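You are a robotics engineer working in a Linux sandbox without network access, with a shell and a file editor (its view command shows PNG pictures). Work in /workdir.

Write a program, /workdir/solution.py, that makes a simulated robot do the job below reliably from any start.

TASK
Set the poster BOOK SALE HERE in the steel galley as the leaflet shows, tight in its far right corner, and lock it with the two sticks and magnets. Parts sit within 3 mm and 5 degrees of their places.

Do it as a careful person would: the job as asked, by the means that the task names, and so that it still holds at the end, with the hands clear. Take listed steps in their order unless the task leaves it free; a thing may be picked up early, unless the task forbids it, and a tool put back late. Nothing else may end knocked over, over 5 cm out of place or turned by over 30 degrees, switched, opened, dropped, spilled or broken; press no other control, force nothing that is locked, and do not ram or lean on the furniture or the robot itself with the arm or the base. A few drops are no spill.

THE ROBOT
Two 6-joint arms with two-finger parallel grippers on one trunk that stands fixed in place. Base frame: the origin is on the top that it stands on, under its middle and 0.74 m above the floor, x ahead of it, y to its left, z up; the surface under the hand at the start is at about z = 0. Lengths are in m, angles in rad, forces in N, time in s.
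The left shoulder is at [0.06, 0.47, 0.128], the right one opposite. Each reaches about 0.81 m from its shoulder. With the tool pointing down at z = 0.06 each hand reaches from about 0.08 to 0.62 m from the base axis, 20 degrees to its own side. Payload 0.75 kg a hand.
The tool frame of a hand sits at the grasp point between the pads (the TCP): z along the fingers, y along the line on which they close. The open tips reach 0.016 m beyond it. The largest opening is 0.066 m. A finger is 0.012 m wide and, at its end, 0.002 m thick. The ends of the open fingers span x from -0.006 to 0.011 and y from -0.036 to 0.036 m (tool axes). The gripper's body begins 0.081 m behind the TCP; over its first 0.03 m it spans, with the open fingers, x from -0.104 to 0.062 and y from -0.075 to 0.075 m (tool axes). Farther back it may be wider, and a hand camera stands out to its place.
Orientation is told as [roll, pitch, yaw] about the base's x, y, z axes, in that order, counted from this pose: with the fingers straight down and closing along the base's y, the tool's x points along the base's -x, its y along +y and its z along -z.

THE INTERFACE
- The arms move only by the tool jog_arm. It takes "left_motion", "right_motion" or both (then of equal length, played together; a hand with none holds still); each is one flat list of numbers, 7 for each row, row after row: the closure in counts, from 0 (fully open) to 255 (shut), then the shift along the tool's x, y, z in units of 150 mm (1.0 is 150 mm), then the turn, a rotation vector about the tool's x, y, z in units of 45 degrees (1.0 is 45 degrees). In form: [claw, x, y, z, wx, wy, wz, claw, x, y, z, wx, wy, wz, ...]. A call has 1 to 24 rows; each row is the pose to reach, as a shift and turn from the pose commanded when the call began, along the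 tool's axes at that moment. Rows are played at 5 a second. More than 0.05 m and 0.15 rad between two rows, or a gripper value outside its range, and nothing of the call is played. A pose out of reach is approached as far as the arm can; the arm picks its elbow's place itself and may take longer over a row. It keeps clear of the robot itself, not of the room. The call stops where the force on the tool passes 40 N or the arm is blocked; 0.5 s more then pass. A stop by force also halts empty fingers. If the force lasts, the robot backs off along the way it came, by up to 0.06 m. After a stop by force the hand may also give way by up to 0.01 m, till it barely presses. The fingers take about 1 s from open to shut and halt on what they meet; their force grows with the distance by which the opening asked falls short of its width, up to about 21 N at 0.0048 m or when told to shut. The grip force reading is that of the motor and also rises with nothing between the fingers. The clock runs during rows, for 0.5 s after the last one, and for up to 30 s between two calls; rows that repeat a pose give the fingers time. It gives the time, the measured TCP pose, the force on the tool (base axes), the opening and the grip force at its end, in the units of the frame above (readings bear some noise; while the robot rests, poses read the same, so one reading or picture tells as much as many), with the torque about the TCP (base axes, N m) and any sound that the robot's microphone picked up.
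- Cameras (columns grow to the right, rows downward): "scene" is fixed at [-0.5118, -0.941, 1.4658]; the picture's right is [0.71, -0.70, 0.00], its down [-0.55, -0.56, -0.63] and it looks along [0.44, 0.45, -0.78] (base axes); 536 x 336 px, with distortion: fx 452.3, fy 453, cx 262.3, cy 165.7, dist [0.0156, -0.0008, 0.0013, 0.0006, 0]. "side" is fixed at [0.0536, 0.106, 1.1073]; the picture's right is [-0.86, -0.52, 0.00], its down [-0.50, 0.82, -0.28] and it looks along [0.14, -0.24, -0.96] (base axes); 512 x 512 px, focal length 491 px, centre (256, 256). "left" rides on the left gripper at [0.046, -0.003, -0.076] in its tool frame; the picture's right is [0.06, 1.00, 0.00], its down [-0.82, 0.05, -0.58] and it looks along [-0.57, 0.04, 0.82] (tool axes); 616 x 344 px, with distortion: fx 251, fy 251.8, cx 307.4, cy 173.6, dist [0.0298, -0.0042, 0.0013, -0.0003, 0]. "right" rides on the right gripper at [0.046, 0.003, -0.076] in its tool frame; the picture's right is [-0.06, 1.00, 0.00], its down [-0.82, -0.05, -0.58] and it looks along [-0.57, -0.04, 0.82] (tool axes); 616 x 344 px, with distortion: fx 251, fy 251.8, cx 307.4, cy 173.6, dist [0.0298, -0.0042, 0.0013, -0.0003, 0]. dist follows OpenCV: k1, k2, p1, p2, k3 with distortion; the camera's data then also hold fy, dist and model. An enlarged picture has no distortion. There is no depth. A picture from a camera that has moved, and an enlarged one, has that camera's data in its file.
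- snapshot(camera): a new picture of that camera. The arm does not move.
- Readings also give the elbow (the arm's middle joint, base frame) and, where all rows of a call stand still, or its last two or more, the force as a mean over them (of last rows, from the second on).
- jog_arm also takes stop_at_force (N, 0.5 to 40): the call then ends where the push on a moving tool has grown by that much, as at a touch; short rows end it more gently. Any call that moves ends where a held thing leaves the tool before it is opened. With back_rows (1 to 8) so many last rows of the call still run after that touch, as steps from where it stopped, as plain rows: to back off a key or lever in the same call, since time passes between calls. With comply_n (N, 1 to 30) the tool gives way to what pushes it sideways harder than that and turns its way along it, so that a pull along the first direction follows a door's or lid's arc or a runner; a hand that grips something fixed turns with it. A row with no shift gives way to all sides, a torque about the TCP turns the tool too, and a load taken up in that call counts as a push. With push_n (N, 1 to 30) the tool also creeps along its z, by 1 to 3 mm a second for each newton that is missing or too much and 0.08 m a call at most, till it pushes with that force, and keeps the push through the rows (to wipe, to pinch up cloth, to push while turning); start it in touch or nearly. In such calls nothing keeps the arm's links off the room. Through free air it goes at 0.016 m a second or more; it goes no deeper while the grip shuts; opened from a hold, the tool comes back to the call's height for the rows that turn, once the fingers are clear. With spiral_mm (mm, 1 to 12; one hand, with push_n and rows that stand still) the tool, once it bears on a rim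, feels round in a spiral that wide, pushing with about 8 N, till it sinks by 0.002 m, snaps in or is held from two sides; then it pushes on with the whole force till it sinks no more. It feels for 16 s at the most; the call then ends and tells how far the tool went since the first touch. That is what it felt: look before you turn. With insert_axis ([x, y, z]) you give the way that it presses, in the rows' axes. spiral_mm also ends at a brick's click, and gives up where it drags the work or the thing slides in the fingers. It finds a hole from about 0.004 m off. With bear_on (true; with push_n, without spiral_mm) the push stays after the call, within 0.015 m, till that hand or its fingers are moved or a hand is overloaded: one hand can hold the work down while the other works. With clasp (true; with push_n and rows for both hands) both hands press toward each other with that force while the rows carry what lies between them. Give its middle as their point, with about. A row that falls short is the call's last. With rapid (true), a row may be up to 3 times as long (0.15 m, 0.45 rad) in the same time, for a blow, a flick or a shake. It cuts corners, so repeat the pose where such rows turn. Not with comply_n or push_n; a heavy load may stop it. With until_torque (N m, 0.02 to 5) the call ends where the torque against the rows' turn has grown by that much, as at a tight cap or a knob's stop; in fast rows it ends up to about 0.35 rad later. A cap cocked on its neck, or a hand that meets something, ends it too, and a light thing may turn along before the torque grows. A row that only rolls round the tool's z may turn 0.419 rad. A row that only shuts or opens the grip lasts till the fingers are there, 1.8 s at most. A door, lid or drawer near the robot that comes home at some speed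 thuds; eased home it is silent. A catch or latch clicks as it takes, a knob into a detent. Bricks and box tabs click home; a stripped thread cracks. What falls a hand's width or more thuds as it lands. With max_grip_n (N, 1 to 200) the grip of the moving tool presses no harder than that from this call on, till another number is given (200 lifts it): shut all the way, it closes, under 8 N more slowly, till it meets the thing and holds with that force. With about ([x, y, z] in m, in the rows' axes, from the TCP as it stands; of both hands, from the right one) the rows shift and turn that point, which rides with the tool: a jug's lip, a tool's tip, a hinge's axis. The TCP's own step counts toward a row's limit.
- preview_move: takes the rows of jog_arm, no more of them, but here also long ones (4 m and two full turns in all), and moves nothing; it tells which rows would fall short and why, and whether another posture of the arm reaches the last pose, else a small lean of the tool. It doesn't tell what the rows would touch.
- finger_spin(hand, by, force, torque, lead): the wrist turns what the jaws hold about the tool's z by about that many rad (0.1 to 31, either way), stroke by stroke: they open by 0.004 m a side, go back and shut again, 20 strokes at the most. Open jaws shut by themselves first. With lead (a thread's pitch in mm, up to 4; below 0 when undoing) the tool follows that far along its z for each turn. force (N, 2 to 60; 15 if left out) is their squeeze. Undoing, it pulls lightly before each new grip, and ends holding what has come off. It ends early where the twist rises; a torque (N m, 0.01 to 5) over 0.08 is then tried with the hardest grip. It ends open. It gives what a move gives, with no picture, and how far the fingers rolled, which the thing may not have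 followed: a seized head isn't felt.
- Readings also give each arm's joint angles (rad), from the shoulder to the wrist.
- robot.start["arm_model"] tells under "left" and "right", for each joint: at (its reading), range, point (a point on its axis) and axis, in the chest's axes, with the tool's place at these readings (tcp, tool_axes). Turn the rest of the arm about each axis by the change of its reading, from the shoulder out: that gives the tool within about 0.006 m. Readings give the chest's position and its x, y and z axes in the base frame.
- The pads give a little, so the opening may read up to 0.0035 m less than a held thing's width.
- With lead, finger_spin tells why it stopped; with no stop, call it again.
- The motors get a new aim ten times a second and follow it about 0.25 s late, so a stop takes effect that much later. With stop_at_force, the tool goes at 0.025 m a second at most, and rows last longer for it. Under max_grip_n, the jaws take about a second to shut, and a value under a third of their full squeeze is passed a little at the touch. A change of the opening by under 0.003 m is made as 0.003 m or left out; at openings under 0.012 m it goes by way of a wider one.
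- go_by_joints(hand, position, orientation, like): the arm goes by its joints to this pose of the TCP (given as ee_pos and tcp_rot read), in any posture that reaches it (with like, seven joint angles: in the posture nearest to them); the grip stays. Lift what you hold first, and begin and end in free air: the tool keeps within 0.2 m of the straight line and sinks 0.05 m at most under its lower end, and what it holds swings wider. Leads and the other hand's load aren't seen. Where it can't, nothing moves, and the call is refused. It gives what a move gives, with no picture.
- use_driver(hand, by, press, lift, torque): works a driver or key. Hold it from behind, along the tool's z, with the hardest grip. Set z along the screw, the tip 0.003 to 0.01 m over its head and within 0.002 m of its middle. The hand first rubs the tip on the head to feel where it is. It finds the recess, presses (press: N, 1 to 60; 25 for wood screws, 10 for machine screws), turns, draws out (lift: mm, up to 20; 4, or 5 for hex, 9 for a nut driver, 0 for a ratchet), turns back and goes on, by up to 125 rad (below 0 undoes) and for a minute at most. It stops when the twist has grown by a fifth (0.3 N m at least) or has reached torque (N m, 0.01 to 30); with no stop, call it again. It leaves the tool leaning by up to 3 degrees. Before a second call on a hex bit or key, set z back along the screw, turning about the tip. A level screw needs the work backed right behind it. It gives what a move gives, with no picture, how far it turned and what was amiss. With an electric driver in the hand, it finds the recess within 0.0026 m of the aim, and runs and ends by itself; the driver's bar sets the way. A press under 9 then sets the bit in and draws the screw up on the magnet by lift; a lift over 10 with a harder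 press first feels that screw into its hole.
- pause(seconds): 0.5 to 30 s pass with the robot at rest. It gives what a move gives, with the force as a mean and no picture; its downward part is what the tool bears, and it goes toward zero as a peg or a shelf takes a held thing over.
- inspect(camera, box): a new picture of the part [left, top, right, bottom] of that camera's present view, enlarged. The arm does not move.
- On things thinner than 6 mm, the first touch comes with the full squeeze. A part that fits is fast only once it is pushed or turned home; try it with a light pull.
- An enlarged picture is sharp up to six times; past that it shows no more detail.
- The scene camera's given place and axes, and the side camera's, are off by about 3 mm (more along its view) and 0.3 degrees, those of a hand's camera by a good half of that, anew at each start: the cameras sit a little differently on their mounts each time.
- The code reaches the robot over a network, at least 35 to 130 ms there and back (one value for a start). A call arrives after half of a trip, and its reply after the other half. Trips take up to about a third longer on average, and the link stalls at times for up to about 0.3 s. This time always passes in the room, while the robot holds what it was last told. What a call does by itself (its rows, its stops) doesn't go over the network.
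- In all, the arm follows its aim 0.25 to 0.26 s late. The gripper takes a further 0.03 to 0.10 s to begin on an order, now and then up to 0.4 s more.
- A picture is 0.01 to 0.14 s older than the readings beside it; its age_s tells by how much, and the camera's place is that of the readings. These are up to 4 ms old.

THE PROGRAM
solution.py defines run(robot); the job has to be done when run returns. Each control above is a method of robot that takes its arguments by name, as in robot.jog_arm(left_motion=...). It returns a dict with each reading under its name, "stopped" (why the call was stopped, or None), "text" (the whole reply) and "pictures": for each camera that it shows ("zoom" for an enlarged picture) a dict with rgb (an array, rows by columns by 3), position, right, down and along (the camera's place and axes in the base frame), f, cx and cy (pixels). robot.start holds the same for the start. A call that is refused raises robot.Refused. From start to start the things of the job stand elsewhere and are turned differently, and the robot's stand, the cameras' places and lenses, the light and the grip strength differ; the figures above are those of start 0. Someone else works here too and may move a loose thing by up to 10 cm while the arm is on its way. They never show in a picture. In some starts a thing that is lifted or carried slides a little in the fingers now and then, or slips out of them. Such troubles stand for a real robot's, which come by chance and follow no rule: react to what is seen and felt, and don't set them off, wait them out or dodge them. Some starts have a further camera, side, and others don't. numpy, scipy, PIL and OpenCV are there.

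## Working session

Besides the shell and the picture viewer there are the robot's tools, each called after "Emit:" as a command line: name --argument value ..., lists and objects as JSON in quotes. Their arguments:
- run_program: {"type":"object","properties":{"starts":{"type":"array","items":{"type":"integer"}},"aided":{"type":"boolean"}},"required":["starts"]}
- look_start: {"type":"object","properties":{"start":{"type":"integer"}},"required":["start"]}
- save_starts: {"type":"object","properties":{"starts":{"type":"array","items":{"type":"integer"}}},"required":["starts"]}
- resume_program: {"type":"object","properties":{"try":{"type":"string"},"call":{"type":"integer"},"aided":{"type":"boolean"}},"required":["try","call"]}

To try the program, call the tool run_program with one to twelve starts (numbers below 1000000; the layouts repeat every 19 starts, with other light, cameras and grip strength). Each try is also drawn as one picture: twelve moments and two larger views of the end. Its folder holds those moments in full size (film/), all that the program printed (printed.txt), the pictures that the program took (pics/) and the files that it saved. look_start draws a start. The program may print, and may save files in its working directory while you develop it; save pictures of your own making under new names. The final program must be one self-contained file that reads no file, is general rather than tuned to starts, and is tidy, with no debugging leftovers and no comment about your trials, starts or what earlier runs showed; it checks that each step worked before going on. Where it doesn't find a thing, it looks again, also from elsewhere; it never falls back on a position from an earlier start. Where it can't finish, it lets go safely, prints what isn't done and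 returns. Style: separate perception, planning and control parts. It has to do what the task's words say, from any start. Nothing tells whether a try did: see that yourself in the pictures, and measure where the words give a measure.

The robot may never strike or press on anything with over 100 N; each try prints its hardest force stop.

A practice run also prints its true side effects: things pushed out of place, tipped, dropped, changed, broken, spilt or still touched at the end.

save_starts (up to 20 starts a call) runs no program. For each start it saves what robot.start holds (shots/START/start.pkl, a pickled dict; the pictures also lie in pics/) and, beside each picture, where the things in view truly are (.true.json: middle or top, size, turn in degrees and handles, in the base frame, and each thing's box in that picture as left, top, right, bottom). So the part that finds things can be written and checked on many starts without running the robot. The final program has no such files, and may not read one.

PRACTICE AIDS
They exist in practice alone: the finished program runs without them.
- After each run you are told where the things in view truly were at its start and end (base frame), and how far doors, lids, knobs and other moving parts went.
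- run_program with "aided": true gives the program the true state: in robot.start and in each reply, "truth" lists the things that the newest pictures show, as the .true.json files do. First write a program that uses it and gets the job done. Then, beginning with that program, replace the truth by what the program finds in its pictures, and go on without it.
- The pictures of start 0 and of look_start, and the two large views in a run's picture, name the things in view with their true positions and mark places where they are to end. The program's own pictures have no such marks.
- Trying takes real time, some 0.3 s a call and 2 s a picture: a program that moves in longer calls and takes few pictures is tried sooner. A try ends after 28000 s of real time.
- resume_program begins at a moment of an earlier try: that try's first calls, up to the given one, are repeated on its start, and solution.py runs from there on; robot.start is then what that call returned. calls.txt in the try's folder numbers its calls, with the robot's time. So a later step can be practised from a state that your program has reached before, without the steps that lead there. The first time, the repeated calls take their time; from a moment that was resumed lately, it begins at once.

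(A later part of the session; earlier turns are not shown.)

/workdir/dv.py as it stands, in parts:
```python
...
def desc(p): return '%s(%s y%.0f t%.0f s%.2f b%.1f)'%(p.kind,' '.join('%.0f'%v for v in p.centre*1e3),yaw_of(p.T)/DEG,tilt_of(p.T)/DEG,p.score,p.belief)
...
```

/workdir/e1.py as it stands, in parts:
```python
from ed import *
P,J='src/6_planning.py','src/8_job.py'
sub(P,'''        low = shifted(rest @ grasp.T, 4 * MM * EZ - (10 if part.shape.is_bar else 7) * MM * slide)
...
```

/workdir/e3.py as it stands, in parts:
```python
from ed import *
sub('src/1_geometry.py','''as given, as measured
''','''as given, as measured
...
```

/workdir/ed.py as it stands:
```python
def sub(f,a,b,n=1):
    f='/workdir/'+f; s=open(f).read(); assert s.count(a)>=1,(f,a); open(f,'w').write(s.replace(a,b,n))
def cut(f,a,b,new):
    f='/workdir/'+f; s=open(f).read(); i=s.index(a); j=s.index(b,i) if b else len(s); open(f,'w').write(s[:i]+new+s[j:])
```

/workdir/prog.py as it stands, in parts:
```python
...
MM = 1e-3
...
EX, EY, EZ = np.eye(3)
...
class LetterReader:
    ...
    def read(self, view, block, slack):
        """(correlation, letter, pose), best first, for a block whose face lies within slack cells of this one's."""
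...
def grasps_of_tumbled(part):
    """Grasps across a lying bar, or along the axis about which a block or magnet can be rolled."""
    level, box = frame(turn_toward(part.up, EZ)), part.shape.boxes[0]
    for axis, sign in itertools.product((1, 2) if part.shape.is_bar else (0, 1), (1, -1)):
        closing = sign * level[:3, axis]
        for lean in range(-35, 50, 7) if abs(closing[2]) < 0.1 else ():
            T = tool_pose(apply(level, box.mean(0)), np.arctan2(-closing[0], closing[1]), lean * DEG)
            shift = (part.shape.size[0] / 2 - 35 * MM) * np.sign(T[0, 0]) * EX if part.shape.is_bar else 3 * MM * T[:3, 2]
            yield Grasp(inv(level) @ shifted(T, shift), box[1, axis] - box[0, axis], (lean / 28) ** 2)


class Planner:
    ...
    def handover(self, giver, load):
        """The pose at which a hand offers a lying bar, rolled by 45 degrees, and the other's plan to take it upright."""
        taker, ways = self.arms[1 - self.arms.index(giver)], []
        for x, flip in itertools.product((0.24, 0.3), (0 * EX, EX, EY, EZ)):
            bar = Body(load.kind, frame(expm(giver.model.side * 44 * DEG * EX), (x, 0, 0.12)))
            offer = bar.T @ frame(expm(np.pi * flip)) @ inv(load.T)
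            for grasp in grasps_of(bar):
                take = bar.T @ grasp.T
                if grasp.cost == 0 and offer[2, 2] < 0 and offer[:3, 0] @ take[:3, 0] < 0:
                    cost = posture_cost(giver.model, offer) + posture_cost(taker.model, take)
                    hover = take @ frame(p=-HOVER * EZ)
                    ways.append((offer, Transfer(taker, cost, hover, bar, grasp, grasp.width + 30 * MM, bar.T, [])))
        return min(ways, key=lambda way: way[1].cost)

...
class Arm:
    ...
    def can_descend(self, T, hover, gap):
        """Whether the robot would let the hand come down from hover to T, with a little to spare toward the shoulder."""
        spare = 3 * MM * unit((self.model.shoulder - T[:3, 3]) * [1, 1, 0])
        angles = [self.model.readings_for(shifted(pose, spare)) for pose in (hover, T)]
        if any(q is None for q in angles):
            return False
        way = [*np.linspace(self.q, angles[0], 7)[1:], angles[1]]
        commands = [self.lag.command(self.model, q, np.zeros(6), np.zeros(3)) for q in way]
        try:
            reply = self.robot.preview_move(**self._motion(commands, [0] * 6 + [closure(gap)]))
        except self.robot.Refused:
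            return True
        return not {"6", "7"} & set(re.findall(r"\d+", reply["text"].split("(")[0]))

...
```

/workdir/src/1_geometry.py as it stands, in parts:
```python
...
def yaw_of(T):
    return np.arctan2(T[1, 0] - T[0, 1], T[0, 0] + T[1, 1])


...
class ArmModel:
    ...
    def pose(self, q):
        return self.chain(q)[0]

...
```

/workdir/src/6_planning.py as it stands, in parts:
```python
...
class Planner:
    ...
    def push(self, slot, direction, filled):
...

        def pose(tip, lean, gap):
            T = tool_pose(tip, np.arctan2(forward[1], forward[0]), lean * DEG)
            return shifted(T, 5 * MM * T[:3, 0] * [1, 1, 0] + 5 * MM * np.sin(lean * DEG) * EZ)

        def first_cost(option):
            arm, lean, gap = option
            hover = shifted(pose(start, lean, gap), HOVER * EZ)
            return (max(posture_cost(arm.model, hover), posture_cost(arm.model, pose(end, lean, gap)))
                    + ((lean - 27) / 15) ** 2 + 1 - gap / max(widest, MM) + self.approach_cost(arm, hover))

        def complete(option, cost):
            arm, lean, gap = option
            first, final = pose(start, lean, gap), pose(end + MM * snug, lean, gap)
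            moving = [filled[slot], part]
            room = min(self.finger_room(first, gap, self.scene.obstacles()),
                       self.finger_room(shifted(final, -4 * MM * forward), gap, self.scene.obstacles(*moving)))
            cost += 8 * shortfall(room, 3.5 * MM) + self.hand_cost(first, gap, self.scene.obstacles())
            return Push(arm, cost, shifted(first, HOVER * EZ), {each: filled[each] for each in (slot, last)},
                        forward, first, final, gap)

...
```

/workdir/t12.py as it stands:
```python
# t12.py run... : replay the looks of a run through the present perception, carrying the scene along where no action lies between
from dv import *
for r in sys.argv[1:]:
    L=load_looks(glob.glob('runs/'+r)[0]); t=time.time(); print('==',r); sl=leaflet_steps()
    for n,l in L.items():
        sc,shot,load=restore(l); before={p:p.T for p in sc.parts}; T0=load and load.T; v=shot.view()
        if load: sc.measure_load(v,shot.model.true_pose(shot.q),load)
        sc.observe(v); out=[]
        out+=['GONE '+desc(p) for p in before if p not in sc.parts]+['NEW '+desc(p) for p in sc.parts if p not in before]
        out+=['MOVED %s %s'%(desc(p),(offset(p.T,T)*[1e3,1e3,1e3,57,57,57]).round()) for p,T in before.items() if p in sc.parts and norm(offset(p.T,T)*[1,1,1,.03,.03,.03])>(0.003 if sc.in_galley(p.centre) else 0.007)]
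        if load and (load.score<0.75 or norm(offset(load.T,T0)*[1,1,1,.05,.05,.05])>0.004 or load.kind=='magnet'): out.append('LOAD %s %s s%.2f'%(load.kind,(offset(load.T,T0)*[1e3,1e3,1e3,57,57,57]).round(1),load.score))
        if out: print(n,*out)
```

```bash
cd /workdir && python - <<'E'
from ed import *
sub('src/6_planning.py',"""            shift = (part.shape.size[0] / 2 - 35 * MM) * np.sign(T[0, 0]) * EX if part.shape.is_bar else 3 * MM * T[:3, 2]
""","""            toward_end = (part.shape.size[0] / 2 - 35 * MM) * np.sign(T[0, 0]) * EX
            shift = toward_end if part.shape.is_bar else 3 * MM * T[:3, 2]
""")
sub('src/6_planning.py','''"""The pose at which a hand offers a lying bar, rolled by 45 degrees, and the other's plan to take it upright."""''',
'''"""Where a hand offers a lying bar, rolled by 45 degrees, and the other's plan to take it upright."""''')
sub('src/7_control.py','''"""Whether the robot would let the hand come down from hover to T, with a little to spare toward the shoulder."""''',
'''"""Whether the robot would let the hand come down from hover to T, with a little room to spare."""''')
E
python build.py && awk 'length>120 {print FILENAME": "FNR": "length}' src/*.py
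python - <<'E'
import ast,re,collections
s=open('/workdir/prog.py').read(); t=ast.parse(s)
words=collections.Counter(re.findall(r'[A-Za-z_]\w*',s))
for n in ast.walk(t):
    if isinstance(n,(ast.FunctionDef,ast.ClassDef)) and words[n.name]<2: print('unused def',n.name)
    if isinstance(n,ast.Name) and isinstance(n.ctx,ast.Store) and words[n.id]<2: print('unused name',n.id)
    if isinstance(n,ast.Attribute) and isinstance(n.ctx,ast.Store) and words[n.attr]<2: print('unused attr',n.attr)
    if isinstance(n,(ast.Import,ast.ImportFrom)):
        for a in n.names:
            if words[a.asname or a.name]<2: print('unused import',a.name)
    if isinstance(n,ast.FunctionDef):
        st={x.id for x in ast.walk(n) if isinstance(x,ast.Name) and isinstance(x.ctx,ast.Store)}|{a.arg for a in n.args.args}
        ld={x.id for x in ast.walk(n) if isinstance(x,ast.Name) and isinstance(x.ctx,ast.Load)}
        u=st-ld-{'_','self'}
        if u: print('unused local',n.name,u)
E
grep -n "yaw_of" prog.py dbg/*.py dv.py | head; timeout 550 python t12.py '015*48' 2>&1 | tail -40 | cut -c1-220
```

```text
unused def yaw_of
unused local pose {'gap'}
prog.py:83:def yaw_of(T):
dbg/full.py:2:def desc(p): return "%s(%s y%.0f t%.0f s%.2f b%.1f)"%(p.kind," ".join("%.0f"%v for v in p.centre*1e3),yaw_of(p.T)/DEG,np.arccos(np.clip(p.T[2,2],-1,1))/DEG,p.score,p.belief)
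dv.py:65:        dy=(yaw_of(p.T)/DEG-t['yaw']+per/2)%per-per/2; e=(p.centre-t['centre'])*1e3; errs.append(np.r_[e,dy if abs(dy)<90 else 0])
dv.py:99:def desc(p): return '%s(%s y%.0f t%.0f s%.2f b%.1f)'%(p.kind,' '.join('%.0f'%v for v in p.centre*1e3),yaw_of(p.T)/DEG,tilt_of(p.T)/DEG,p.score,p.belief)
43 NEW E(294 -450 21 y17 t12 s0.87 b0.0) NEW O(327 -287 20 y23 t0 s0.89 b0.0) NEW S(248 -263 26 y175 t1 s0.86 b0.0)
44 NEW E(294 -450 22 y17 t10 s0.86 b0.0) NEW O(327 -287 20 y-157 t1 s0.88 b0.0) NEW S(248 -261 24 y175 t2 s0.85 b0.0)
45 NEW S(248 -255 20 y173 t2 s0.85 b0.0)
46 GONE O(248 -256 20 y-36 t180 s0.98 b0.0) NEW O(248 -256 20 y1 t179 s0.99 b0.0)
50 LOAD O [0. 0. 0. 0. 0. 0.] s0.37
51 GONE O(280 0 24 y0 t0 s0.28 b0.0)
58 MOVED O(280 0 25 y0 t0 s0.44 b0.0) [ 0.  0. -3. -0. -0.  0.]
59 MOVED S(282 -0 25 y-180 t0 s0.59 b0.0) [   1.   -0.    0.   -0.   -0. -179.]
60 NEW O(329 -283 16 y-156 t2 s0.88 b0.0) NEW E(294 -451 22 y17 t9 s0.83 b0.0) NEW L(332 -211 42 y85 t9 s0.64 b0.0)
61 NEW O(328 -286 19 y23 t1 s0.89 b0.0) NEW E(294 -451 21 y17 t12 s0.87 b0.0)
62 NEW E(294 -451 22 y17 t9 s0.86 b0.0) NEW O(329 -283 17 y-157 t2 s0.88 b0.0)
64 NEW O(327 -288 22 y22 t1 s0.94 b0.0)
67 GONE L(334 -211 42 y74 t14 s0.01 b0.0)
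70 NEW E(292 -450 22 y17 t1 s0.90 b0.0)
76 GONE K(173 332 12 y46 t0 s0.03 b0.0) NEW K(90 281 12 y44 t0 s0.95 b0.0)
82 GONE magnet(504 294 19 y99 t125 s0.44 b0.0) NEW magnet(504 291 24 y97 t1 s0.88 b0.0)
94 NEW E(294 -450 21 y17 t12 s0.85 b0.0)
95 NEW E(294 -450 22 y17 t12 s0.87 b0.0)
96 NEW E(294 -451 22 y17 t10 s0.86 b0.0)
99 GONE L(333 -211 42 y73 t14 s0.10 b0.0)
103 NEW A(300 356 21 y-83 t3 s0.93 b0.0)
104 GONE L(299 358 20 y174 t180 s0.93 b0.0) NEW L(299 358 20 y172 t179 s0.93 b0.0)
105 GONE L(299 358 20 y-173 t180 s0.94 b0.0) NEW L(299 358 20 y-152 t179 s0.95 b0.0)
106 GONE L(299 357 20 y-57 t180 s0.97 b0.0) NEW L(299 357 20 y-60 t179 s0.98 b0.0)
132 NEW E(294 -451 21 y18 t3 s0.91 b0.0)
133 NEW E(293 -451 21 y17 t1 s0.86 b0.0)
134 NEW E(293 -451 21 y17 t1 s0.84 b0.0)
135 NEW E(293 -451 21 y17 t1 s0.82 b0.0)
142 GONE L(300 356 20 y93 t179 s0.89 b0.0) NEW L(299 357 20 y82 t177 s0.97 b0.0)
143 GONE L(299 356 20 y107 t180 s0.96 b0.0) NEW L(299 356 20 y114 t178 s0.97 b0.0)
144 GONE L(299 355 20 y89 t180 s0.95 b0.0) NEW L(299 355 20 y113 t179 s0.95 b0.0)
166 NEW E(293 -451 22 y17 t2 s0.95 b0.0)
175 GONE L(299 356 20 y124 t180 s0.94 b0.0) NEW L(299 357 20 y118 t180 s0.94 b0.0)
176 GONE L(299 357 20 y93 t180 s0.94 b0.0) NEW L(299 357 20 y80 t179 s0.94 b0.0)
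177 GONE L(299 357 20 y27 t180 s0.79 b0.0) NEW L(299 357 20 y33 t180 s0.79 b0.0)
178 GONE L(299 357 20 y92 t180 s0.94 b0.0) NEW L(299 357 21 y93 t179 s1.00 b0.0)
179 GONE L(299 356 20 y117 t180 s0.97 b0.0) NEW L(299 356 20 y134 t179 s0.98 b0.0)
180 GONE L(299 355 20 y88 t180 s0.94 b0.0) NEW L(299 355 20 y23 t180 s0.94 b0.0)
196 GONE L(299 356 20 y138 t180 s0.89 b0.0) NEW L(299 357 20 y174 t179 s0.90 b0.0)
197 GONE L(299 356 20 y43 t180 s0.91 b0.0) NEW L(299 356 20 y18 t179 s0.92 b0.0)
```

```bash
cd /workdir && python - <<'E'
from ed import *
sub('src/1_geometry.py',"""def yaw_of(T):
    return np.arctan2(T[1, 0] - T[0, 1], T[0, 0] + T[1, 1])


""","")
s=open('src/6_planning.py').read()
s=s.replace("def pose(tip, lean, gap):","def pose(tip, lean):").replace("pose(start, lean, gap)","pose(start, lean)").replace("pose(end, lean, gap)","pose(end, lean)").replace("pose(end + MM * snug, lean, gap)","pose(end + MM * snug, lean)")
open('src/6_planning.py','w').write(s)
y="def yaw_of(T): return np.arctan2(T[1, 0] - T[0, 1], T[0, 0] + T[1, 1])\n"
s=open('dbg/full.py').read(); open('dbg/full.py','w').write(s.replace("def desc(p)",y+"def desc(p)",1))
s=open('dv.py').read(); open('dv.py','w').write(s+"\n"+y)
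E
grep -n "pose(" src/6_planning.py | sed -n 1,30p; head -12 dv.py; cat dbg/rec.py dbg/full.py; python build.py rec full; python -c "import solution"
```

```text
91:def tool_pose(tip, yaw, lean):
135:    stretch = model.stretch(model.pose(q))
183:        yield Grasp(tool_pose(tip, yaw + flip, lean * DEG), width, cost + shifts[shift] + (lean / 28) ** 2)
192:            T = tool_pose(apply(level, box.mean(0)), np.arctan2(-closing[0], closing[1]), lean * DEG)
384:        def pose(tip, lean):
385:            T = tool_pose(tip, np.arctan2(forward[1], forward[0]), lean * DEG)
390:            hover = shifted(pose(start, lean), HOVER * EZ)
391:            return (max(posture_cost(arm.model, hover), posture_cost(arm.model, pose(end, lean)))
396:            first, final = pose(start, lean), pose(end + MM * snug, lean)
415:            T = tool_pose(tip + step * inward, yaw, lean)
445:        rough = [model.true_pose(q) for q in np.linspace(a, b, 7)]
450:            way = [raised(shifted(model.true_pose(a + share * (b - a)), bend * np.sin(np.pi * share) * EX))
import os
os.environ['OPENBLAS_NUM_THREADS']='1'
import subprocess,pickle,json,time,sys
subprocess.run(['python','/workdir/build.py'])
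from prog import *
import prog
from tools import mosaic
def tilt_of(T): return np.arccos(np.clip(T[2,2],-1,1))
np.set_printoptions(precision=2,suppress=True,linewidth=170)
def truth(s): return json.load(open(f'/workdir/shots/{s%19}/pics/000_side.true.json'))['things']
def kind_of(n):
    return n.split()[1].upper() if 'block' in n else 'strip' if 'strip' in n else 'side stick' if 'side' in n else 'foot stick' if 'foot' in n else 'magnet' if 'magnet' in n else None
import os as _os, pickle as _pk, time as _time, traceback as _tb
np.set_printoptions(precision=1, suppress=True, linewidth=200)
class Recorder:
    def __init__(s, robot):
        s.r=robot; s.Refused=robot.Refused; s.start=robot.start; s.f=open('calls.pkl','wb'); s.n=0; s.npic=0; s.t=0
        _pk.dump({k:v for k,v in robot.start.items() if k!='pictures'}|{'pictures':{c:{k:v for k,v in p.items() if k!='rgb'} for c,p in robot.start['pictures'].items()}},s.f)
    def __getattr__(s, name):
        def call(**kw):
            s.n+=1
            try: r=getattr(s.r,name)(**kw)
            except s.Refused as e:
                _pk.dump((name,kw,str(e)),s.f); raise
            s.t=r.get('t',s.t)
            c={k:v for k,v in r.items() if k!='pictures'}
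            c['pictures']={cam:{k:v for k,v in p.items() if k!='rgb'}|{'sum':int(p['rgb'].sum())} for cam,p in (r.get('pictures') or {}).items()}
            s.npic+=len(c['pictures'])
            _pk.dump((name,kw,c),s.f); s.f.flush()
            return r
        return call
REC=None
LOG=open('log.txt','w') if 'runs' in _os.getcwd() else None
def say(*a):
    print(f'[{REC.n} p{REC.npic} t{REC.t:.0f}]' if REC else '',*a,file=LOG,flush=True)
_run=run
def run(robot):
    global REC
    REC=Recorder(robot); t0=_time.time()
    try: _run(REC)
    except Exception: _tb.print_exc(); print(_tb.format_exc()[-900:])
    print('wall %.0f cpu %.0f calls %d pics %d MB %d'%(_time.time()-t0,_time.process_time(),REC.n,REC.npic,__import__('resource').getrusage(0).ru_maxrss/1024))
_follow=Arm.follow
def follow(s,poses,gap=None,force=None,pace=0.042):
    d=offset(poses[-1],s.pose)
    _follow(s,poses,gap,force,pace)
    say('   follow',s.hand[0],d[:3]*1e3,'to',apply(poses[-1],FINGERTIP)*1e3,'miss',s.miss(poses[-1])*1e3,'rot %.1f'%(norm(offset(poses[-1],s.pose)[3:])/DEG),'F' if force is not None else '','gap %.1f'%(s.gap*1e3))
Arm.follow=follow
LOOKS=open('looks.pkl','wb') if LOG else None
def yaw_of(T): return np.arctan2(T[1, 0] - T[0, 1], T[0, 0] + T[1, 1])
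def desc(p): return "%s(%s y%.0f t%.0f s%.2f b%.1f)"%(p.kind," ".join("%.0f"%v for v in p.centre*1e3),yaw_of(p.T)/DEG,np.arccos(np.clip(p.T[2,2],-1,1))/DEG,p.score,p.belief)
def pack(p): return (p.kind,p.T,p.cov,p.belief,p.score,p.sharpest)
_look=Job.look
def look(s,arm):
    sc=s.scene; before=list(sc.parts); t=_time.process_time()
    state=dict(pic=REC.npic,hand=arm.hand,parts=[pack(p) for p in sc.parts],galley=sc.galley.T,board=sc.board.T,leaflet=[(l.T,l.shape.boxes[0]) for l in sc.leaflet],load=s.load and pack(s.load),errors=arm.model.errors,mount=arm.model.mount,read_mount=arm.model.read_mount,gap=arm.gap,gains=arm.model.gains)
    if LOOKS: _pk.dump(state,LOOKS); LOOKS.flush()
    L=s.load and s.load.T
    _look(s,arm)
    F=arm.model.local_fix; tip=apply(arm.pose,FINGERTIP)
    say('  look',arm.hand[0],'fix',(apply(F,tip)-tip)*1e3,'%.1f'%(norm(logm(F[:3,:3]))/DEG),'cpu %.1f'%(_time.process_time()-t),
        ('load %s %s s%.2f'%(offset(s.load.T,L)[:3]*1e3,offset(s.load.T,L)[3:]/DEG,s.load.score)) if s.load else '',
        *['GONE '+desc(p) for p in before if p not in sc.parts],*['NEW '+desc(p) for p in sc.parts if p not in before],
        '|',*['%s %.1f %.1f %.1f s%.2f;'%(k.kind[:4],*misfit(sc,k,p)[:2]*1e3,misfit(sc,k,p)[5]/DEG,p.score) for k,p in list(s.filled().items())[-3:]])
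Job.look=look
_np=Job.next_plan
def next_plan(s):
    t=_time.process_time(); slot,p=_np(s); t='cpu %.1f'%(_time.process_time()-t)
    if p is None: say('plan',slot and slot.name,None)
    elif type(p) is Look: say('plan',slot.name,'LOOK',p.arm.hand,'cost %.1f'%p.cost)
    elif isinstance(p,Push): say('plan',slot.name,'PUSH',p.arm.hand,'cost %.1f'%p.cost,p.direction,'gap %.0f lean %.0f'%(p.gap*1e3,np.arccos(-p.start[2,2])/DEG),[k.kind for k in p.parts],t)
    else: say('plan',slot.name,'FETCH' if p.tight else 'RELAY',p.arm.hand,'cost %.1f'%p.cost,desc(p.part),'w %.0f gap %.0f lean %.0f'%(p.grasp.width*1e3,p.gap*1e3,np.arcsin(-p.grasp.T[2,0])/DEG),t)
    return slot,p
Job.next_plan=next_plan
_survey=Job.survey
def survey(s):
    _survey(s); say('galley',s.scene.galley.centre*1e3,*[desc(p) for p in s.scene.parts])
Job.survey=survey
_rec=Job.recover
def recover(s):
    say('RECOVER',repr(getattr(s,'why',None))); _rec(s)
Job.recover=recover
_step=Job.step
def step(s):
    try: return _step(s)
    except Interrupted as e: s.why=str(e)[:200]; raise
Job.step=step
_grip=Arm.grip
def grip(s,gap):
    _grip(s,gap); say('   grip %.0f -> %.1f'%(gap*1e3,s.gap*1e3))
Arm.grip=grip
```

Emit:
run_program --starts '[48,57,58,60,63,65,68,70,72,73,74,75]'

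```text
start 48: the program ran to its end; ended at 1062 s after 554 calls; force stops 0; side effects: none; picture: runs/016_start48/film.png
truly, at the start (base frame, m): letter b block middle [0.116, -0.2, 0.012], turned 69.0 degrees; letter o block middle [0.233, 0.185, 0.021], turned 48.0 degrees; letter o block middle [0.32, -0.289, 0.021], turned -158.0 degrees; letter k block middle [0.174, 0.33, 0.012], turned 46.0 degrees; thin spacing strip middle [0.427, 0.347, 0.017], turned 19.0 degrees; letter s block middle [0.241, -0.257, 0.021], turned 172.0 degrees; letter a block middle [0.3, 0.354, 0.021], turned -85.0 degrees; letter l block middle [0.348, 0.133, 0.021], turned -65.0 degrees; letter e block middle [0.171, 0.091, 0.012], turned 98.0 degrees; thin spacing strip middle [0.448, 0.213, 0.017], turned -149.0 degrees; letter h block middle [0.487, 0.123, 0.021], turned 7.0 degrees; letter e block middle [0.222, -0.446, 0.021], turned 19.0 degrees; letter r block middle [0.198, -0.191, 0.018], turned 56.0 degrees; letter e block middle [0.284, -0.451, 0.021], turned 17.0 degrees; long side stick middle [0.405, -0.245, 0.017], turned -90.0 degrees; short foot stick middle [0.447, -0.312, 0.017], turned 86.0 degrees
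truly, at the end (base frame, m): letter b block middle [0.419, -0.116, 0.025], turned -90.0 degrees; letter o block middle [0.419, -0.056, 0.025], turned -90.0 degrees; letter o block middle [0.419, -0.086, 0.025], turned 90.0 degrees; letter k block middle [0.419, -0.026, 0.025], turned -90.0 degrees; thin spacing strip middle [0.344, -0.071, 0.021], turned -90.0 degrees; letter s block middle [0.369, -0.116, 0.025], turned -90.0 degrees; letter a block middle [0.369, -0.086, 0.025], turned -90.0 degrees; letter l block middle [0.369, -0.056, 0.025], turned -90.0 degrees; letter e block middle [0.319, -0.026, 0.025], turned -90.0 degrees; thin spacing strip middle [0.394, -0.071, 0.021], turned 90.0 degrees; letter h block middle [0.319, -0.116, 0.025], turned -90.0 degrees; letter e block middle [0.369, -0.026, 0.025], turned -90.0 degrees; letter r block middle [0.319, -0.056, 0.025], turned -90.0 degrees; letter e block middle [0.319, -0.086, 0.025], turned -90.0 degrees; long side stick middle [0.37, -0.001, 0.021], turned 0.0 degrees; short foot stick middle [0.288, -0.072, 0.021], turned 90.0 degrees
The poster is set and locked.
wall 1594 cpu 63 calls 554 pics 139 MB 159

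start 57: the program ran to its end; ended at 1065 s after 610 calls; force stops 0; side effects: none; picture: runs/016_start57/film.png
truly, at the start (base frame, m): letter b block middle [0.213, -0.514, 0.018], turned -48.0 degrees; letter o block middle [0.165, 0.277, 0.012], turned -160.0 degrees; letter o block middle [0.486, -0.431, 0.021], turned 97.0 degrees; letter k block middle [0.255, 0.134, 0.021], turned -93.0 degrees; thin spacing strip middle [0.492, 0.001, 0.017], turned -72.0 degrees; letter s block middle [0.17, -0.23, 0.012], turned 46.0 degrees; letter a block middle [0.397, 0.342, 0.019], turned -168.0 degrees; letter l block middle [0.316, 0.163, 0.021], turned -116.0 degrees; letter e block middle [0.176, 0.031, 0.012], turned -133.0 degrees; thin spacing strip middle [0.449, 0.177, 0.017], turned -172.0 degrees; letter h block middle [0.496, 0.228, 0.021], turned 149.0 degrees; letter e block middle [0.229, -0.432, 0.021], turned -124.0 degrees; letter r block middle [0.236, -0.23, 0.021], turned 49.0 degrees; letter e block middle [0.379, -0.514, 0.018], turned 84.0 degrees; long side stick middle [0.405, -0.295, 0.017], turned -90.0 degrees; short foot stick middle [0.492, -0.257, 0.017], turned -89.0 degrees
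truly, at the end (base frame, m): letter b block middle [0.419, -0.166, 0.025], turned -90.0 degrees; letter o block middle [0.419, -0.106, 0.025], turned 90.0 degrees; letter o block middle [0.419, -0.136, 0.025], turned 90.0 degrees; letter k block middle [0.419, -0.076, 0.025], turned -90.0 degrees; thin spacing strip middle [0.344, -0.121, 0.021], turned -90.0 degrees; letter s block middle [0.369, -0.166, 0.025], turned -90.0 degrees; letter a block middle [0.369, -0.136, 0.025], turned -90.0 degrees; letter l block middle [0.369, -0.106, 0.025], turned -90.0 degrees; letter e block middle [0.319, -0.136, 0.025], turned -90.0 degrees; thin spacing strip middle [0.394, -0.121, 0.021], turned -90.0 degrees; letter h block middle [0.319, -0.166, 0.025], turned -90.0 degrees; letter e block middle [0.319, -0.076, 0.025], turned -90.0 degrees; letter r block middle [0.319, -0.106, 0.025], turned -90.0 degrees; letter e block middle [0.369, -0.076, 0.025], turned -90.0 degrees; long side stick middle [0.37, -0.051, 0.021], turned -180.0 degrees; short foot stick middle [0.288, -0.122, 0.021], turned -90.0 degrees
The poster is set and locked.
wall 1629 cpu 72 calls 610 pics 146 MB 158

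start 58: the program ran to its end; ended at 1089 s after 585 calls; force stops 0; side effects: none; picture: runs/016_start58/film.png
truly, at the start (base frame, m): letter b block middle [0.137, -0.113, 0.012], turned 33.0 degrees; letter o block middle [0.166, 0.276, 0.012], turned 139.0 degrees; letter o block middle [0.339, -0.396, 0.021], turned -25.0 degrees; letter k block middle [0.199, 0.375, 0.018], turned 41.0 degrees; thin spacing strip middle [0.405, 0.165, 0.017], turned -90.0 degrees; letter s block middle [0.256, -0.238, 0.021], turned 22.0 degrees; letter a block middle [0.336, 0.212, 0.021], turned 45.0 degrees; letter l block middle [0.365, 0.36, 0.021], turned -50.0 degrees; letter e block middle [0.238, 0.135, 0.021], turned 75.0 degrees; thin spacing strip middle [0.5, 0.151, 0.017], turned -99.0 degrees; letter h block middle [0.357, 0.273, 0.021], turned 7.0 degrees; letter e block middle [0.186, -0.317, 0.016], turned -107.0 degrees; letter r block middle [0.271, -0.171, 0.021], turned 103.0 degrees; letter e block middle [0.427, -0.416, 0.021], turned 171.0 degrees; long side stick middle [0.405, -0.245, 0.017], turned -90.0 degrees; short foot stick middle [0.46, -0.245, 0.017], turned -90.0 degrees
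truly, at the end (base frame, m): letter b block middle [0.418, -0.117, 0.025], turned -90.0 degrees; letter o block middle [0.418, -0.057, 0.025], turned -90.0 degrees; letter o block middle [0.418, -0.087, 0.025], turned 90.0 degrees; letter k block middle [0.418, -0.027, 0.025], turned -90.0 degrees; thin spacing strip middle [0.393, -0.072, 0.021], turned -90.0 degrees; letter s block middle [0.368, -0.117, 0.025], turned -90.0 degrees; letter a block middle [0.368, -0.087, 0.025], turned -90.0 degrees; letter l block middle [0.368, -0.057, 0.025], turned -90.0 degrees; letter e block middle [0.318, -0.026, 0.025], turned -90.0 degrees; thin spacing strip middle [0.343, -0.072, 0.021], turned -90.0 degrees; letter h block middle [0.318, -0.116, 0.025], turned -90.0 degrees; letter e block middle [0.318, -0.086, 0.025], turned -90.0 degrees; letter r block middle [0.318, -0.056, 0.025], turned -90.0 degrees; letter e block middle [0.368, -0.027, 0.025], turned -90.0 degrees; long side stick middle [0.369, -0.002, 0.021], turned 0.0 degrees; short foot stick middle [0.287, -0.072, 0.021], turned -90.0 degrees
The poster is set and locked.
wall 1639 cpu 66 calls 585 pics 142 MB 158

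start 60: the program ran to its end; ended at 1120 s after 618 calls; force stops 0; side effects: none; picture: runs/016_start60/film.png
truly, at the start (base frame, m): letter b block middle [0.218, -0.307, 0.021], turned 18.0 degrees; letter o block middle [0.217, 0.395, 0.017], turned 93.0 degrees; letter o block middle [0.312, -0.283, 0.021], turned 89.0 degrees; letter k block middle [0.146, -0.087, 0.012], turned 52.0 degrees; thin spacing strip middle [0.481, 0.02, 0.017], turned 79.0 degrees; letter s block middle [0.255, -0.254, 0.021], turned -90.0 degrees; letter a block middle [0.322, 0.347, 0.021], turned -167.0 degrees; letter l block middle [0.386, 0.342, 0.021], turned -170.0 degrees; letter e block middle [0.282, 0.113, 0.021], turned -21.0 degrees; thin spacing strip middle [0.505, 0.344, 0.017], turned -51.0 degrees; letter h block middle [0.5, 0.124, 0.021], turned 88.0 degrees; letter e block middle [0.127, -0.191, 0.012], turned 172.0 degrees; letter r block middle [0.218, -0.193, 0.021], turned 19.0 degrees; letter e block middle [0.346, -0.35, 0.021], turned -79.0 degrees; long side stick middle [0.385, -0.219, 0.017], turned -93.0 degrees; short foot stick middle [0.468, -0.334, 0.017], turned -101.0 degrees
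truly, at the end (base frame, m): letter b block middle [0.418, -0.116, 0.025], turned -90.0 degrees; letter o block middle [0.418, -0.056, 0.025], turned -90.0 degrees; letter o block middle [0.418, -0.086, 0.025], turned 90.0 degrees; letter k block middle [0.418, -0.026, 0.025], turned -90.0 degrees; thin spacing strip middle [0.343, -0.071, 0.021], turned 90.0 degrees; letter s block middle [0.368, -0.116, 0.025], turned -90.0 degrees; letter a block middle [0.368, -0.086, 0.025], turned -90.0 degrees; letter l block middle [0.368, -0.056, 0.025], turned -90.0 degrees; letter e block middle [0.318, -0.026, 0.025], turned -90.0 degrees; thin spacing strip middle [0.393, -0.071, 0.021], turned -90.0 degrees; letter h block middle [0.318, -0.116, 0.025], turned -90.0 degrees; letter e block middle [0.368, -0.026, 0.025], turned -90.0 degrees; letter r block middle [0.318, -0.056, 0.025], turned -90.0 degrees; letter e block middle [0.318, -0.086, 0.025], turned -90.0 degrees; long side stick middle [0.369, -0.001, 0.021], turned 0.0 degrees; short foot stick middle [0.287, -0.072, 0.021], turned -90.0 degrees
The poster is set and locked.
wall 1684 cpu 85 calls 618 pics 148 MB 160

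start 63: the program ran to its end; ended at 1131 s after 617 calls; force stops 0; side effects: none; picture: runs/016_start63/film.png
truly, at the start (base frame, m): letter b block middle [0.279, -0.43, 0.021], turned -35.0 degrees; letter o block middle [0.212, 0.175, 0.021], turned 12.0 degrees; letter o block middle [0.344, -0.405, 0.021], turned -26.0 degrees; letter k block middle [0.174, 0.384, 0.012], turned -65.0 degrees; thin spacing strip middle [0.355, 0.171, 0.017], turned 25.0 degrees; letter s block middle [0.236, -0.245, 0.021], turned 115.0 degrees; letter a block middle [0.304, 0.38, 0.021], turned 8.0 degrees; letter l block middle [0.385, 0.282, 0.021], turned -58.0 degrees; letter e block middle [0.173, 0.06, 0.012], turned -125.0 degrees; thin spacing strip middle [0.5, 0.11, 0.017], turned -5.0 degrees; letter h block middle [0.506, 0.163, 0.021], turned 110.0 degrees; letter e block middle [0.212, -0.382, 0.021], turned -176.0 degrees; letter r block middle [0.172, -0.25, 0.012], turned -116.0 degrees; letter e block middle [0.326, -0.277, 0.021], turned 84.0 degrees; long side stick middle [0.405, -0.245, 0.017], turned -90.0 degrees; short foot stick middle [0.453, -0.268, 0.017], turned 96.0 degrees
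truly, at the end (base frame, m): letter b block middle [0.419, -0.116, 0.025], turned -90.0 degrees; letter o block middle [0.419, -0.056, 0.025], turned 90.0 degrees; letter o block middle [0.419, -0.086, 0.025], turned -90.0 degrees; letter k block middle [0.419, -0.026, 0.025], turned -90.0 degrees; thin spacing strip middle [0.394, -0.071, 0.021], turned -90.0 degrees; letter s block middle [0.369, -0.116, 0.025], turned -90.0 degrees; letter a block middle [0.369, -0.086, 0.025], turned -90.0 degrees; letter l block middle [0.369, -0.056, 0.025], turned -90.0 degrees; letter e block middle [0.319, -0.026, 0.025], turned -90.0 degrees; thin spacing strip middle [0.344, -0.071, 0.021], turned -90.0 degrees; letter e block middle [0.319, -0.086, 0.025], turned -90.0 degrees; letter r block middle [0.319, -0.056, 0.025], turned -90.0 degrees; letter e block middle [0.369, -0.026, 0.025], turned -90.0 degrees; long side stick middle [0.369, -0.001, 0.021], turned -180.0 degrees; short foot stick middle [0.288, -0.072, 0.021], turned 90.0 degrees; galley magnet middle [0.37, 0.02, 0.029], turned -180.0 degrees
Setback: stopped in row 5 (right hand): the held thing left the tool; the commanded pose is now the measured one
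The poster is set and locked.
wall 1691 cpu 71 calls 617 pics 143 MB 159

start 65: the program ran to its end; ended at 1109 s after 600 calls; force stops 0; side effects: none; picture: runs/016_start65/film.png
truly, at the start (base frame, m): letter b block middle [0.169, -0.297, 0.012], turned 39.0 degrees; letter o block middle [0.222, 0.458, 0.021], turned -6.0 degrees; letter o block middle [0.333, -0.154, 0.021], turned -88.0 degrees; letter k block middle [0.286, 0.269, 0.021], turned 138.0 degrees; thin spacing strip middle [0.521, 0.213, 0.008], turned -89.0 degrees; letter s block middle [0.255, -0.154, 0.021], turned -90.0 degrees; letter a block middle [0.386, 0.404, 0.021], turned 71.0 degrees; letter l block middle [0.423, 0.225, 0.021], turned 151.0 degrees; letter e block middle [0.169, 0.128, 0.012], turned -143.0 degrees; thin spacing strip middle [0.379, 0.462, 0.017], turned -168.0 degrees; letter h block middle [0.493, 0.436, 0.021], turned 107.0 degrees; letter e block middle [0.228, -0.23, 0.021], turned -21.0 degrees; letter r block middle [0.172, -0.111, 0.012], turned 96.0 degrees; letter e block middle [0.333, -0.259, 0.021], turned 22.0 degrees; long side stick middle [0.405, -0.145, 0.017], turned -90.0 degrees; short foot stick middle [0.445, -0.121, 0.017], turned 86.0 degrees
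truly, at the end (base frame, m): letter b block middle [0.419, -0.016, 0.025], turned -90.0 degrees; letter o block middle [0.419, 0.014, 0.025], turned 90.0 degrees; letter o block middle [0.419, 0.044, 0.025], turned -90.0 degrees; letter k block middle [0.419, 0.074, 0.025], turned -90.0 degrees; thin spacing strip middle [0.344, 0.029, 0.021], turned -90.0 degrees; letter s block middle [0.369, -0.016, 0.025], turned -90.0 degrees; letter a block middle [0.369, 0.014, 0.025], turned -90.0 degrees; letter l block middle [0.369, 0.044, 0.025], turned -90.0 degrees; letter e block middle [0.369, 0.074, 0.025], turned -90.0 degrees; thin spacing strip middle [0.394, 0.029, 0.021], turned 90.0 degrees; letter h block middle [0.319, -0.016, 0.025], turned -90.0 degrees; letter e block middle [0.319, 0.074, 0.025], turned -90.0 degrees; letter r block middle [0.319, 0.044, 0.025], turned -90.0 degrees; letter e block middle [0.319, 0.014, 0.025], turned -90.0 degrees; long side stick middle [0.37, 0.099, 0.021], turned 0.0 degrees; short foot stick middle [0.288, 0.028, 0.021], turned 90.0 degrees
The poster is set and locked.
wall 1682 cpu 77 calls 600 pics 143 MB 158

start 68: the program ran to its end; ended at 1090 s after 601 calls; force stops 0; side effects: none; picture: runs/016_start68/film.png
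truly, at the start (base frame, m): letter b block middle [0.223, -0.34, 0.021], turned -124.0 degrees; letter o block middle [0.268, 0.389, 0.021], turned 178.0 degrees; letter o block middle [0.306, -0.258, 0.021], turned 0.0 degrees; letter k block middle [0.196, 0.336, 0.017], turned -7.0 degrees; thin spacing strip middle [0.31, 0.405, 0.017], turned -86.0 degrees; letter s block middle [0.18, -0.128, 0.012], turned 2.0 degrees; letter a block middle [0.494, 0.163, 0.021], turned -81.0 degrees; letter l block middle [0.367, 0.378, 0.021], turned 153.0 degrees; letter e block middle [0.229, 0.154, 0.021], turned -66.0 degrees; thin spacing strip middle [0.518, 0.084, 0.016], turned -25.0 degrees; letter h block middle [0.503, 0.31, 0.021], turned -115.0 degrees; letter e block middle [0.222, -0.414, 0.018], turned -140.0 degrees; letter r block middle [0.241, -0.207, 0.021], turned -36.0 degrees; letter e block middle [0.447, -0.369, 0.021], turned -9.0 degrees; long side stick middle [0.405, -0.195, 0.017], turned -90.0 degrees; short foot stick middle [0.46, -0.195, 0.017], turned -90.0 degrees
truly, at the end (base frame, m): letter b block middle [0.419, -0.066, 0.025], turned -90.0 degrees; letter o block middle [0.419, -0.006, 0.025], turned -90.0 degrees; letter o block middle [0.419, -0.036, 0.025], turned -90.0 degrees; letter k block middle [0.419, 0.024, 0.025], turned -90.0 degrees; thin spacing strip middle [0.394, -0.021, 0.021], turned 90.0 degrees; letter s block middle [0.369, -0.066, 0.025], turned -90.0 degrees; letter a block middle [0.369, -0.036, 0.025], turned -90.0 degrees; letter l block middle [0.369, -0.006, 0.025], turned -90.0 degrees; letter e block middle [0.369, 0.024, 0.025], turned -90.0 degrees; thin spacing strip middle [0.344,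 -0.021, 0.021], turned -90.0 degrees; letter h block middle [0.319, -0.066, 0.025], turned -90.0 degrees; letter e block middle [0.319, 0.024, 0.025], turned -90.0 degrees; letter r block middle [0.319, -0.006, 0.025], turned -90.0 degrees; letter e block middle [0.319, -0.036, 0.025], turned -90.0 degrees; long side stick middle [0.369, 0.049, 0.021], turned 180.0 degrees; short foot stick middle [0.288, -0.021, 0.021], turned -90.0 degrees
The poster is set and locked.
wall 1616 cpu 67 calls 601 pics 142 MB 158

start 70: the program ran to its end; ended at 1042 s after 567 calls; force stops 0; side effects: none; picture: runs/016_start70/film.png
truly, at the start (base frame, m): letter b block middle [0.191, -0.353, 0.016], turned -10.0 degrees; letter o block middle [0.258, 0.359, 0.021], turned 9.0 degrees; letter o block middle [0.322, -0.315, 0.021], turned -178.0 degrees; letter k block middle [0.169, 0.27, 0.012], turned 80.0 degrees; thin spacing strip middle [0.467, 0.199, 0.017], turned -156.0 degrees; letter s block middle [0.175, -0.281, 0.012], turned -56.0 degrees; letter a block middle [0.508, 0.306, 0.021], turned 15.0 degrees; letter l block middle [0.408, 0.276, 0.021], turned 105.0 degrees; letter e block middle [0.2, 0.12, 0.018], turned 36.0 degrees; thin spacing strip middle [0.496, 0.08, 0.017], turned -64.0 degrees; letter h block middle [0.312, 0.307, 0.021], turned -97.0 degrees; letter e block middle [0.141, -0.069, 0.012], turned 15.0 degrees; letter r block middle [0.266, -0.166, 0.021], turned -94.0 degrees; letter e block middle [0.487, -0.427, 0.021], turned -137.0 degrees; long side stick middle [0.405, -0.245, 0.017], turned -90.0 degrees; short foot stick middle [0.482, -0.226, 0.017], turned -81.0 degrees
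truly, at the end (base frame, m): letter b block middle [0.419, -0.116, 0.025], turned -90.0 degrees; letter o block middle [0.419, -0.056, 0.025], turned 90.0 degrees; letter o block middle [0.419, -0.086, 0.025], turned 90.0 degrees; letter k block middle [0.419, -0.026, 0.025], turned -90.0 degrees; thin spacing strip middle [0.394, -0.071, 0.021], turned 90.0 degrees; letter s block middle [0.369, -0.116, 0.025], turned -90.0 degrees; letter a block middle [0.369, -0.086, 0.025], turned -90.0 degrees; letter l block middle [0.369, -0.056, 0.025], turned -90.0 degrees; letter e block middle [0.319, -0.026, 0.025], turned -90.0 degrees; thin spacing strip middle [0.344, -0.071, 0.021], turned -90.0 degrees; letter h block middle [0.319, -0.116, 0.025], turned -90.0 degrees; letter e block middle [0.319, -0.086, 0.025], turned -90.0 degrees; letter r block middle [0.319, -0.056, 0.025], turned -90.0 degrees; letter e block middle [0.369, -0.026, 0.025], turned -90.0 degrees; long side stick middle [0.37, -0.001, 0.021], turned -180.0 degrees; short foot stick middle [0.288, -0.072, 0.021], turned 90.0 degrees
Setback: stopped in row 6 (right hand): the held thing left the tool; the commanded pose is now the measured one
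The poster is set and locked.
wall 1593 cpu 68 calls 567 pics 136 MB 158

start 72: the program ran to its end; ended at 1057 s after 587 calls; force stops 0; side effects: none; picture: runs/016_start72/film.png
truly, at the start (base frame, m): letter b block middle [0.25, -0.344, 0.021], turned -170.0 degrees; letter o block middle [0.14, 0.097, 0.012], turned 113.0 degrees; letter o block middle [0.331, -0.35, 0.021], turned 130.0 degrees; letter k block middle [0.171, 0.261, 0.012], turned -140.0 degrees; thin spacing strip middle [0.37, 0.309, 0.017], turned -179.0 degrees; letter s block middle [0.237, -0.275, 0.021], turned 106.0 degrees; letter a block middle [0.333, 0.269, 0.021], turned 4.0 degrees; letter l block middle [0.5, 0.104, 0.021], turned -12.0 degrees; letter e block middle [0.255, 0.121, 0.021], turned -92.0 degrees; thin spacing strip middle [0.514, 0.201, 0.016], turned -147.0 degrees; letter h block middle [0.293, 0.197, 0.021], turned -100.0 degrees; letter e block middle [0.167, -0.351, 0.012], turned -32.0 degrees; letter r block middle [0.194, -0.189, 0.017], turned 154.0 degrees; letter e block middle [0.392, -0.468, 0.017], turned -178.0 degrees; long side stick middle [0.405, -0.245, 0.017], turned -90.0 degrees; short foot stick middle [0.458, -0.274, 0.017], turned 79.0 degrees
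truly, at the end (base frame, m): letter b block middle [0.418, -0.116, 0.025], turned -90.0 degrees; letter o block middle [0.418, -0.056, 0.025], turned 90.0 degrees; letter o block middle [0.418, -0.086, 0.025], turned -90.0 degrees; letter k block middle [0.418, -0.026, 0.025], turned -90.0 degrees; thin spacing strip middle [0.343, -0.071, 0.021], turned 90.0 degrees; letter s block middle [0.368, -0.116, 0.025], turned -90.0 degrees; letter a block middle [0.368, -0.086, 0.025], turned -90.0 degrees; letter l block middle [0.368, -0.056, 0.025], turned -90.0 degrees; letter e block middle [0.318, -0.086, 0.025], turned -90.0 degrees; thin spacing strip middle [0.393, -0.071, 0.021], turned 90.0 degrees; letter h block middle [0.318, -0.116, 0.025], turned -90.0 degrees; letter e block middle [0.318, -0.026, 0.025], turned -90.0 degrees; letter r block middle [0.318, -0.056, 0.025], turned -90.0 degrees; letter e block middle [0.368, -0.026, 0.025], turned -90.0 degrees; long side stick middle [0.369, -0.001, 0.021], turned -180.0 degrees; short foot stick middle [0.287, -0.072, 0.021], turned 90.0 degrees
The poster is set and locked.
wall 1623 cpu 64 calls 587 pics 141 MB 158

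start 73: the program ran to its end; ended at 1176 s after 648 calls; force stops 0; side effects: none; picture: runs/016_start73/film.png
truly, at the start (base frame, m): letter b block middle [0.175, -0.393, 0.012], turned 140.0 degrees; letter o block middle [0.169, 0.299, 0.012], turned 78.0 degrees; letter o block middle [0.441, -0.403, 0.021], turned 88.0 degrees; letter k block middle [0.238, 0.14, 0.021], turned 177.0 degrees; thin spacing strip middle [0.511, 0.272, 0.017], turned -160.0 degrees; letter s block middle [0.266, -0.347, 0.021], turned -97.0 degrees; letter a block middle [0.486, -0.036, 0.021], turned 76.0 degrees; letter l block middle [0.356, 0.086, 0.021], turned 3.0 degrees; letter e block middle [0.173, 0.086, 0.012], turned -83.0 degrees; thin spacing strip middle [0.481, 0.101, 0.017], turned -100.0 degrees; letter h block middle [0.391, 0.33, 0.021], turned 12.0 degrees; letter e block middle [0.188, -0.116, 0.016], turned -155.0 degrees; letter r block middle [0.179, -0.296, 0.012], turned 175.0 degrees; letter e block middle [0.362, -0.526, 0.017], turned -23.0 degrees; long side stick middle [0.425, -0.297, 0.017], turned -92.0 degrees; short foot stick middle [0.487, -0.267, 0.017], turned 74.0 degrees
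truly, at the end (base frame, m): letter b block middle [0.418, -0.166, 0.025], turned -90.0 degrees; letter o block middle [0.418, -0.106, 0.025], turned -90.0 degrees; letter o block middle [0.418, -0.136, 0.025], turned -90.0 degrees; letter k block middle [0.418, -0.076, 0.025], turned -90.0 degrees; thin spacing strip middle [0.393, -0.121, 0.021], turned -90.0 degrees; letter s block middle [0.368, -0.166, 0.025], turned -90.0 degrees; letter a block middle [0.368, -0.136, 0.025], turned -90.0 degrees; letter l block middle [0.368, -0.106, 0.025], turned -90.0 degrees; letter e block middle [0.318, -0.076, 0.025], turned -90.0 degrees; thin spacing strip middle [0.343, -0.121, 0.021], turned -90.0 degrees; letter h block middle [0.318, -0.166, 0.025], turned -90.0 degrees; letter e block middle [0.368, -0.076, 0.025], turned -90.0 degrees; letter r block middle [0.318, -0.106, 0.025], turned -90.0 degrees; letter e block middle [0.318, -0.136, 0.025], turned -90.0 degrees; long side stick middle [0.368, -0.051, 0.021], turned -180.0 degrees; short foot stick middle [0.287, -0.122, 0.021], turned 90.0 degrees
The poster is set and locked.
wall 1785 cpu 76 calls 648 pics 155 MB 159

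start 74: the program ran to its end; ended at 1457 s after 803 calls; force stops 1, the hardest at 40 N; side effects: none; picture: runs/016_start74/film.png
truly, at the start (base frame, m): letter b block middle [0.174, -0.334, 0.012], turned -10.0 degrees; letter o block middle [0.166, 0.363, 0.012], turned 101.0 degrees; letter o block middle [0.388, -0.348, 0.021], turned -88.0 degrees; letter k block middle [0.175, 0.21, 0.012], turned 53.0 degrees; thin spacing strip middle [0.517, 0.138, 0.016], turned -35.0 degrees; letter s block middle [0.255, -0.254, 0.021], turned -90.0 degrees; letter a block middle [0.333, 0.393, 0.019], turned -52.0 degrees; letter l block middle [0.367, 0.276, 0.021], turned -32.0 degrees; letter e block middle [0.186, 0.128, 0.016], turned -106.0 degrees; thin spacing strip middle [0.494, -0.015, 0.017], turned 72.0 degrees; letter h block middle [0.387, 0.111, 0.021], turned -84.0 degrees; letter e block middle [0.254, -0.397, 0.021], turned -38.0 degrees; letter r block middle [0.175, -0.19, 0.012], turned 115.0 degrees; letter e block middle [0.443, -0.401, 0.021], turned -7.0 degrees; long side stick middle [0.405, -0.245, 0.017], turned -90.0 degrees; short foot stick middle [0.481, -0.157, 0.017], turned 75.0 degrees
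truly, at the end (base frame, m): letter b block middle [0.42, -0.118, 0.025], turned -90.0 degrees; letter o block middle [0.419, -0.058, 0.025], turned -90.0 degrees; letter o block middle [0.419, -0.088, 0.025], turned -90.0 degrees; letter k block middle [0.419, -0.028, 0.025], turned -90.0 degrees; thin spacing strip middle [0.344, -0.074, 0.021], turned -90.0 degrees; letter s block middle [0.37, -0.118, 0.025], turned -90.0 degrees; letter a block middle [0.369, -0.088, 0.025], turned -90.0 degrees; letter l block middle [0.369, -0.058, 0.025], turned -90.0 degrees; letter e block middle [0.319, -0.029, 0.025], turned -90.0 degrees; thin spacing strip middle [0.394, -0.073, 0.021], turned 90.0 degrees; letter h block middle [0.32, -0.119, 0.025], turned -90.0 degrees; letter e block middle [0.319, -0.089, 0.025], turned -90.0 degrees; letter r block middle [0.319, -0.059, 0.025], turned -90.0 degrees; letter e block middle [0.369, -0.028, 0.025], turned -90.0 degrees; long side stick middle [0.37, -0.003, 0.021], turned 0.0 degrees; short foot stick middle [0.288, -0.075, 0.021], turned 90.0 degrees
Setback: stopped in row 7 (left hand): the force on the tool passed its limit at 40 N (the readings are from after the stop); the commanded pose is now the measured one
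The poster is set and locked.
wall 2230 cpu 86 calls 803 pics 189 MB 160

start 75: the program ran to its end; ended at 1105 s after 594 calls; force stops 0; side effects: none; picture: runs/016_start75/film.png
truly, at the start (base frame, m): letter b block middle [0.168, -0.315, 0.012], turned -111.0 degrees; letter o block middle [0.277, 0.348, 0.021], turned -8.0 degrees; letter o block middle [0.358, -0.267, 0.021], turned 107.0 degrees; letter k block middle [0.056, 0.092, 0.012], turned 118.0 degrees; thin spacing strip middle [0.405, 0.165, 0.017], turned -90.0 degrees; letter s block middle [0.192, -0.235, 0.012], turned -6.0 degrees; letter a block middle [0.488, 0.001, 0.021], turned 139.0 degrees; letter l block middle [0.495, 0.293, 0.021], turned -162.0 degrees; letter e block middle [0.182, 0.02, 0.012], turned 146.0 degrees; thin spacing strip middle [0.499, 0.155, 0.017], turned 62.0 degrees; letter h block middle [0.333, 0.121, 0.021], turned -86.0 degrees; letter e block middle [0.132, -0.08, 0.012], turned 50.0 degrees; letter r block middle [0.255, -0.191, 0.021], turned -88.0 degrees; letter e block middle [0.395, -0.365, 0.021], turned 37.0 degrees; long side stick middle [0.405, -0.245, 0.017], turned -90.0 degrees; short foot stick middle [0.48, -0.339, 0.017], turned -69.0 degrees
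truly, at the end (base frame, m): letter b block middle [0.417, -0.117, 0.025], turned -90.0 degrees; letter o block middle [0.417, -0.057, 0.025], turned 90.0 degrees; letter o block middle [0.417, -0.087, 0.025], turned -90.0 degrees; letter k block middle [0.417, -0.027, 0.025], turned -90.0 degrees; thin spacing strip middle [0.392, -0.072, 0.021], turned -90.0 degrees; letter s block middle [0.367, -0.117, 0.025], turned -90.0 degrees; letter a block middle [0.367, -0.087, 0.025], turned -90.0 degrees; letter l block middle [0.367, -0.057, 0.025], turned -90.0 degrees; letter e block middle [0.317, -0.087, 0.025], turned -90.0 degrees; thin spacing strip middle [0.342, -0.072, 0.021], turned 90.0 degrees; letter h block middle [0.317, -0.117, 0.025], turned -90.0 degrees; letter e block middle [0.367, -0.027, 0.025], turned -90.0 degrees; letter r block middle [0.317, -0.057, 0.025], turned -90.0 degrees; letter e block middle [0.317, -0.027, 0.025], turned -90.0 degrees; long side stick middle [0.368, -0.002, 0.021], turned 0.0 degrees; short foot stick middle [0.286, -0.072, 0.021], turned -90.0 degrees
The poster is set and locked.
wall 1725 cpu 69 calls 594 pics 146 MB 159
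```

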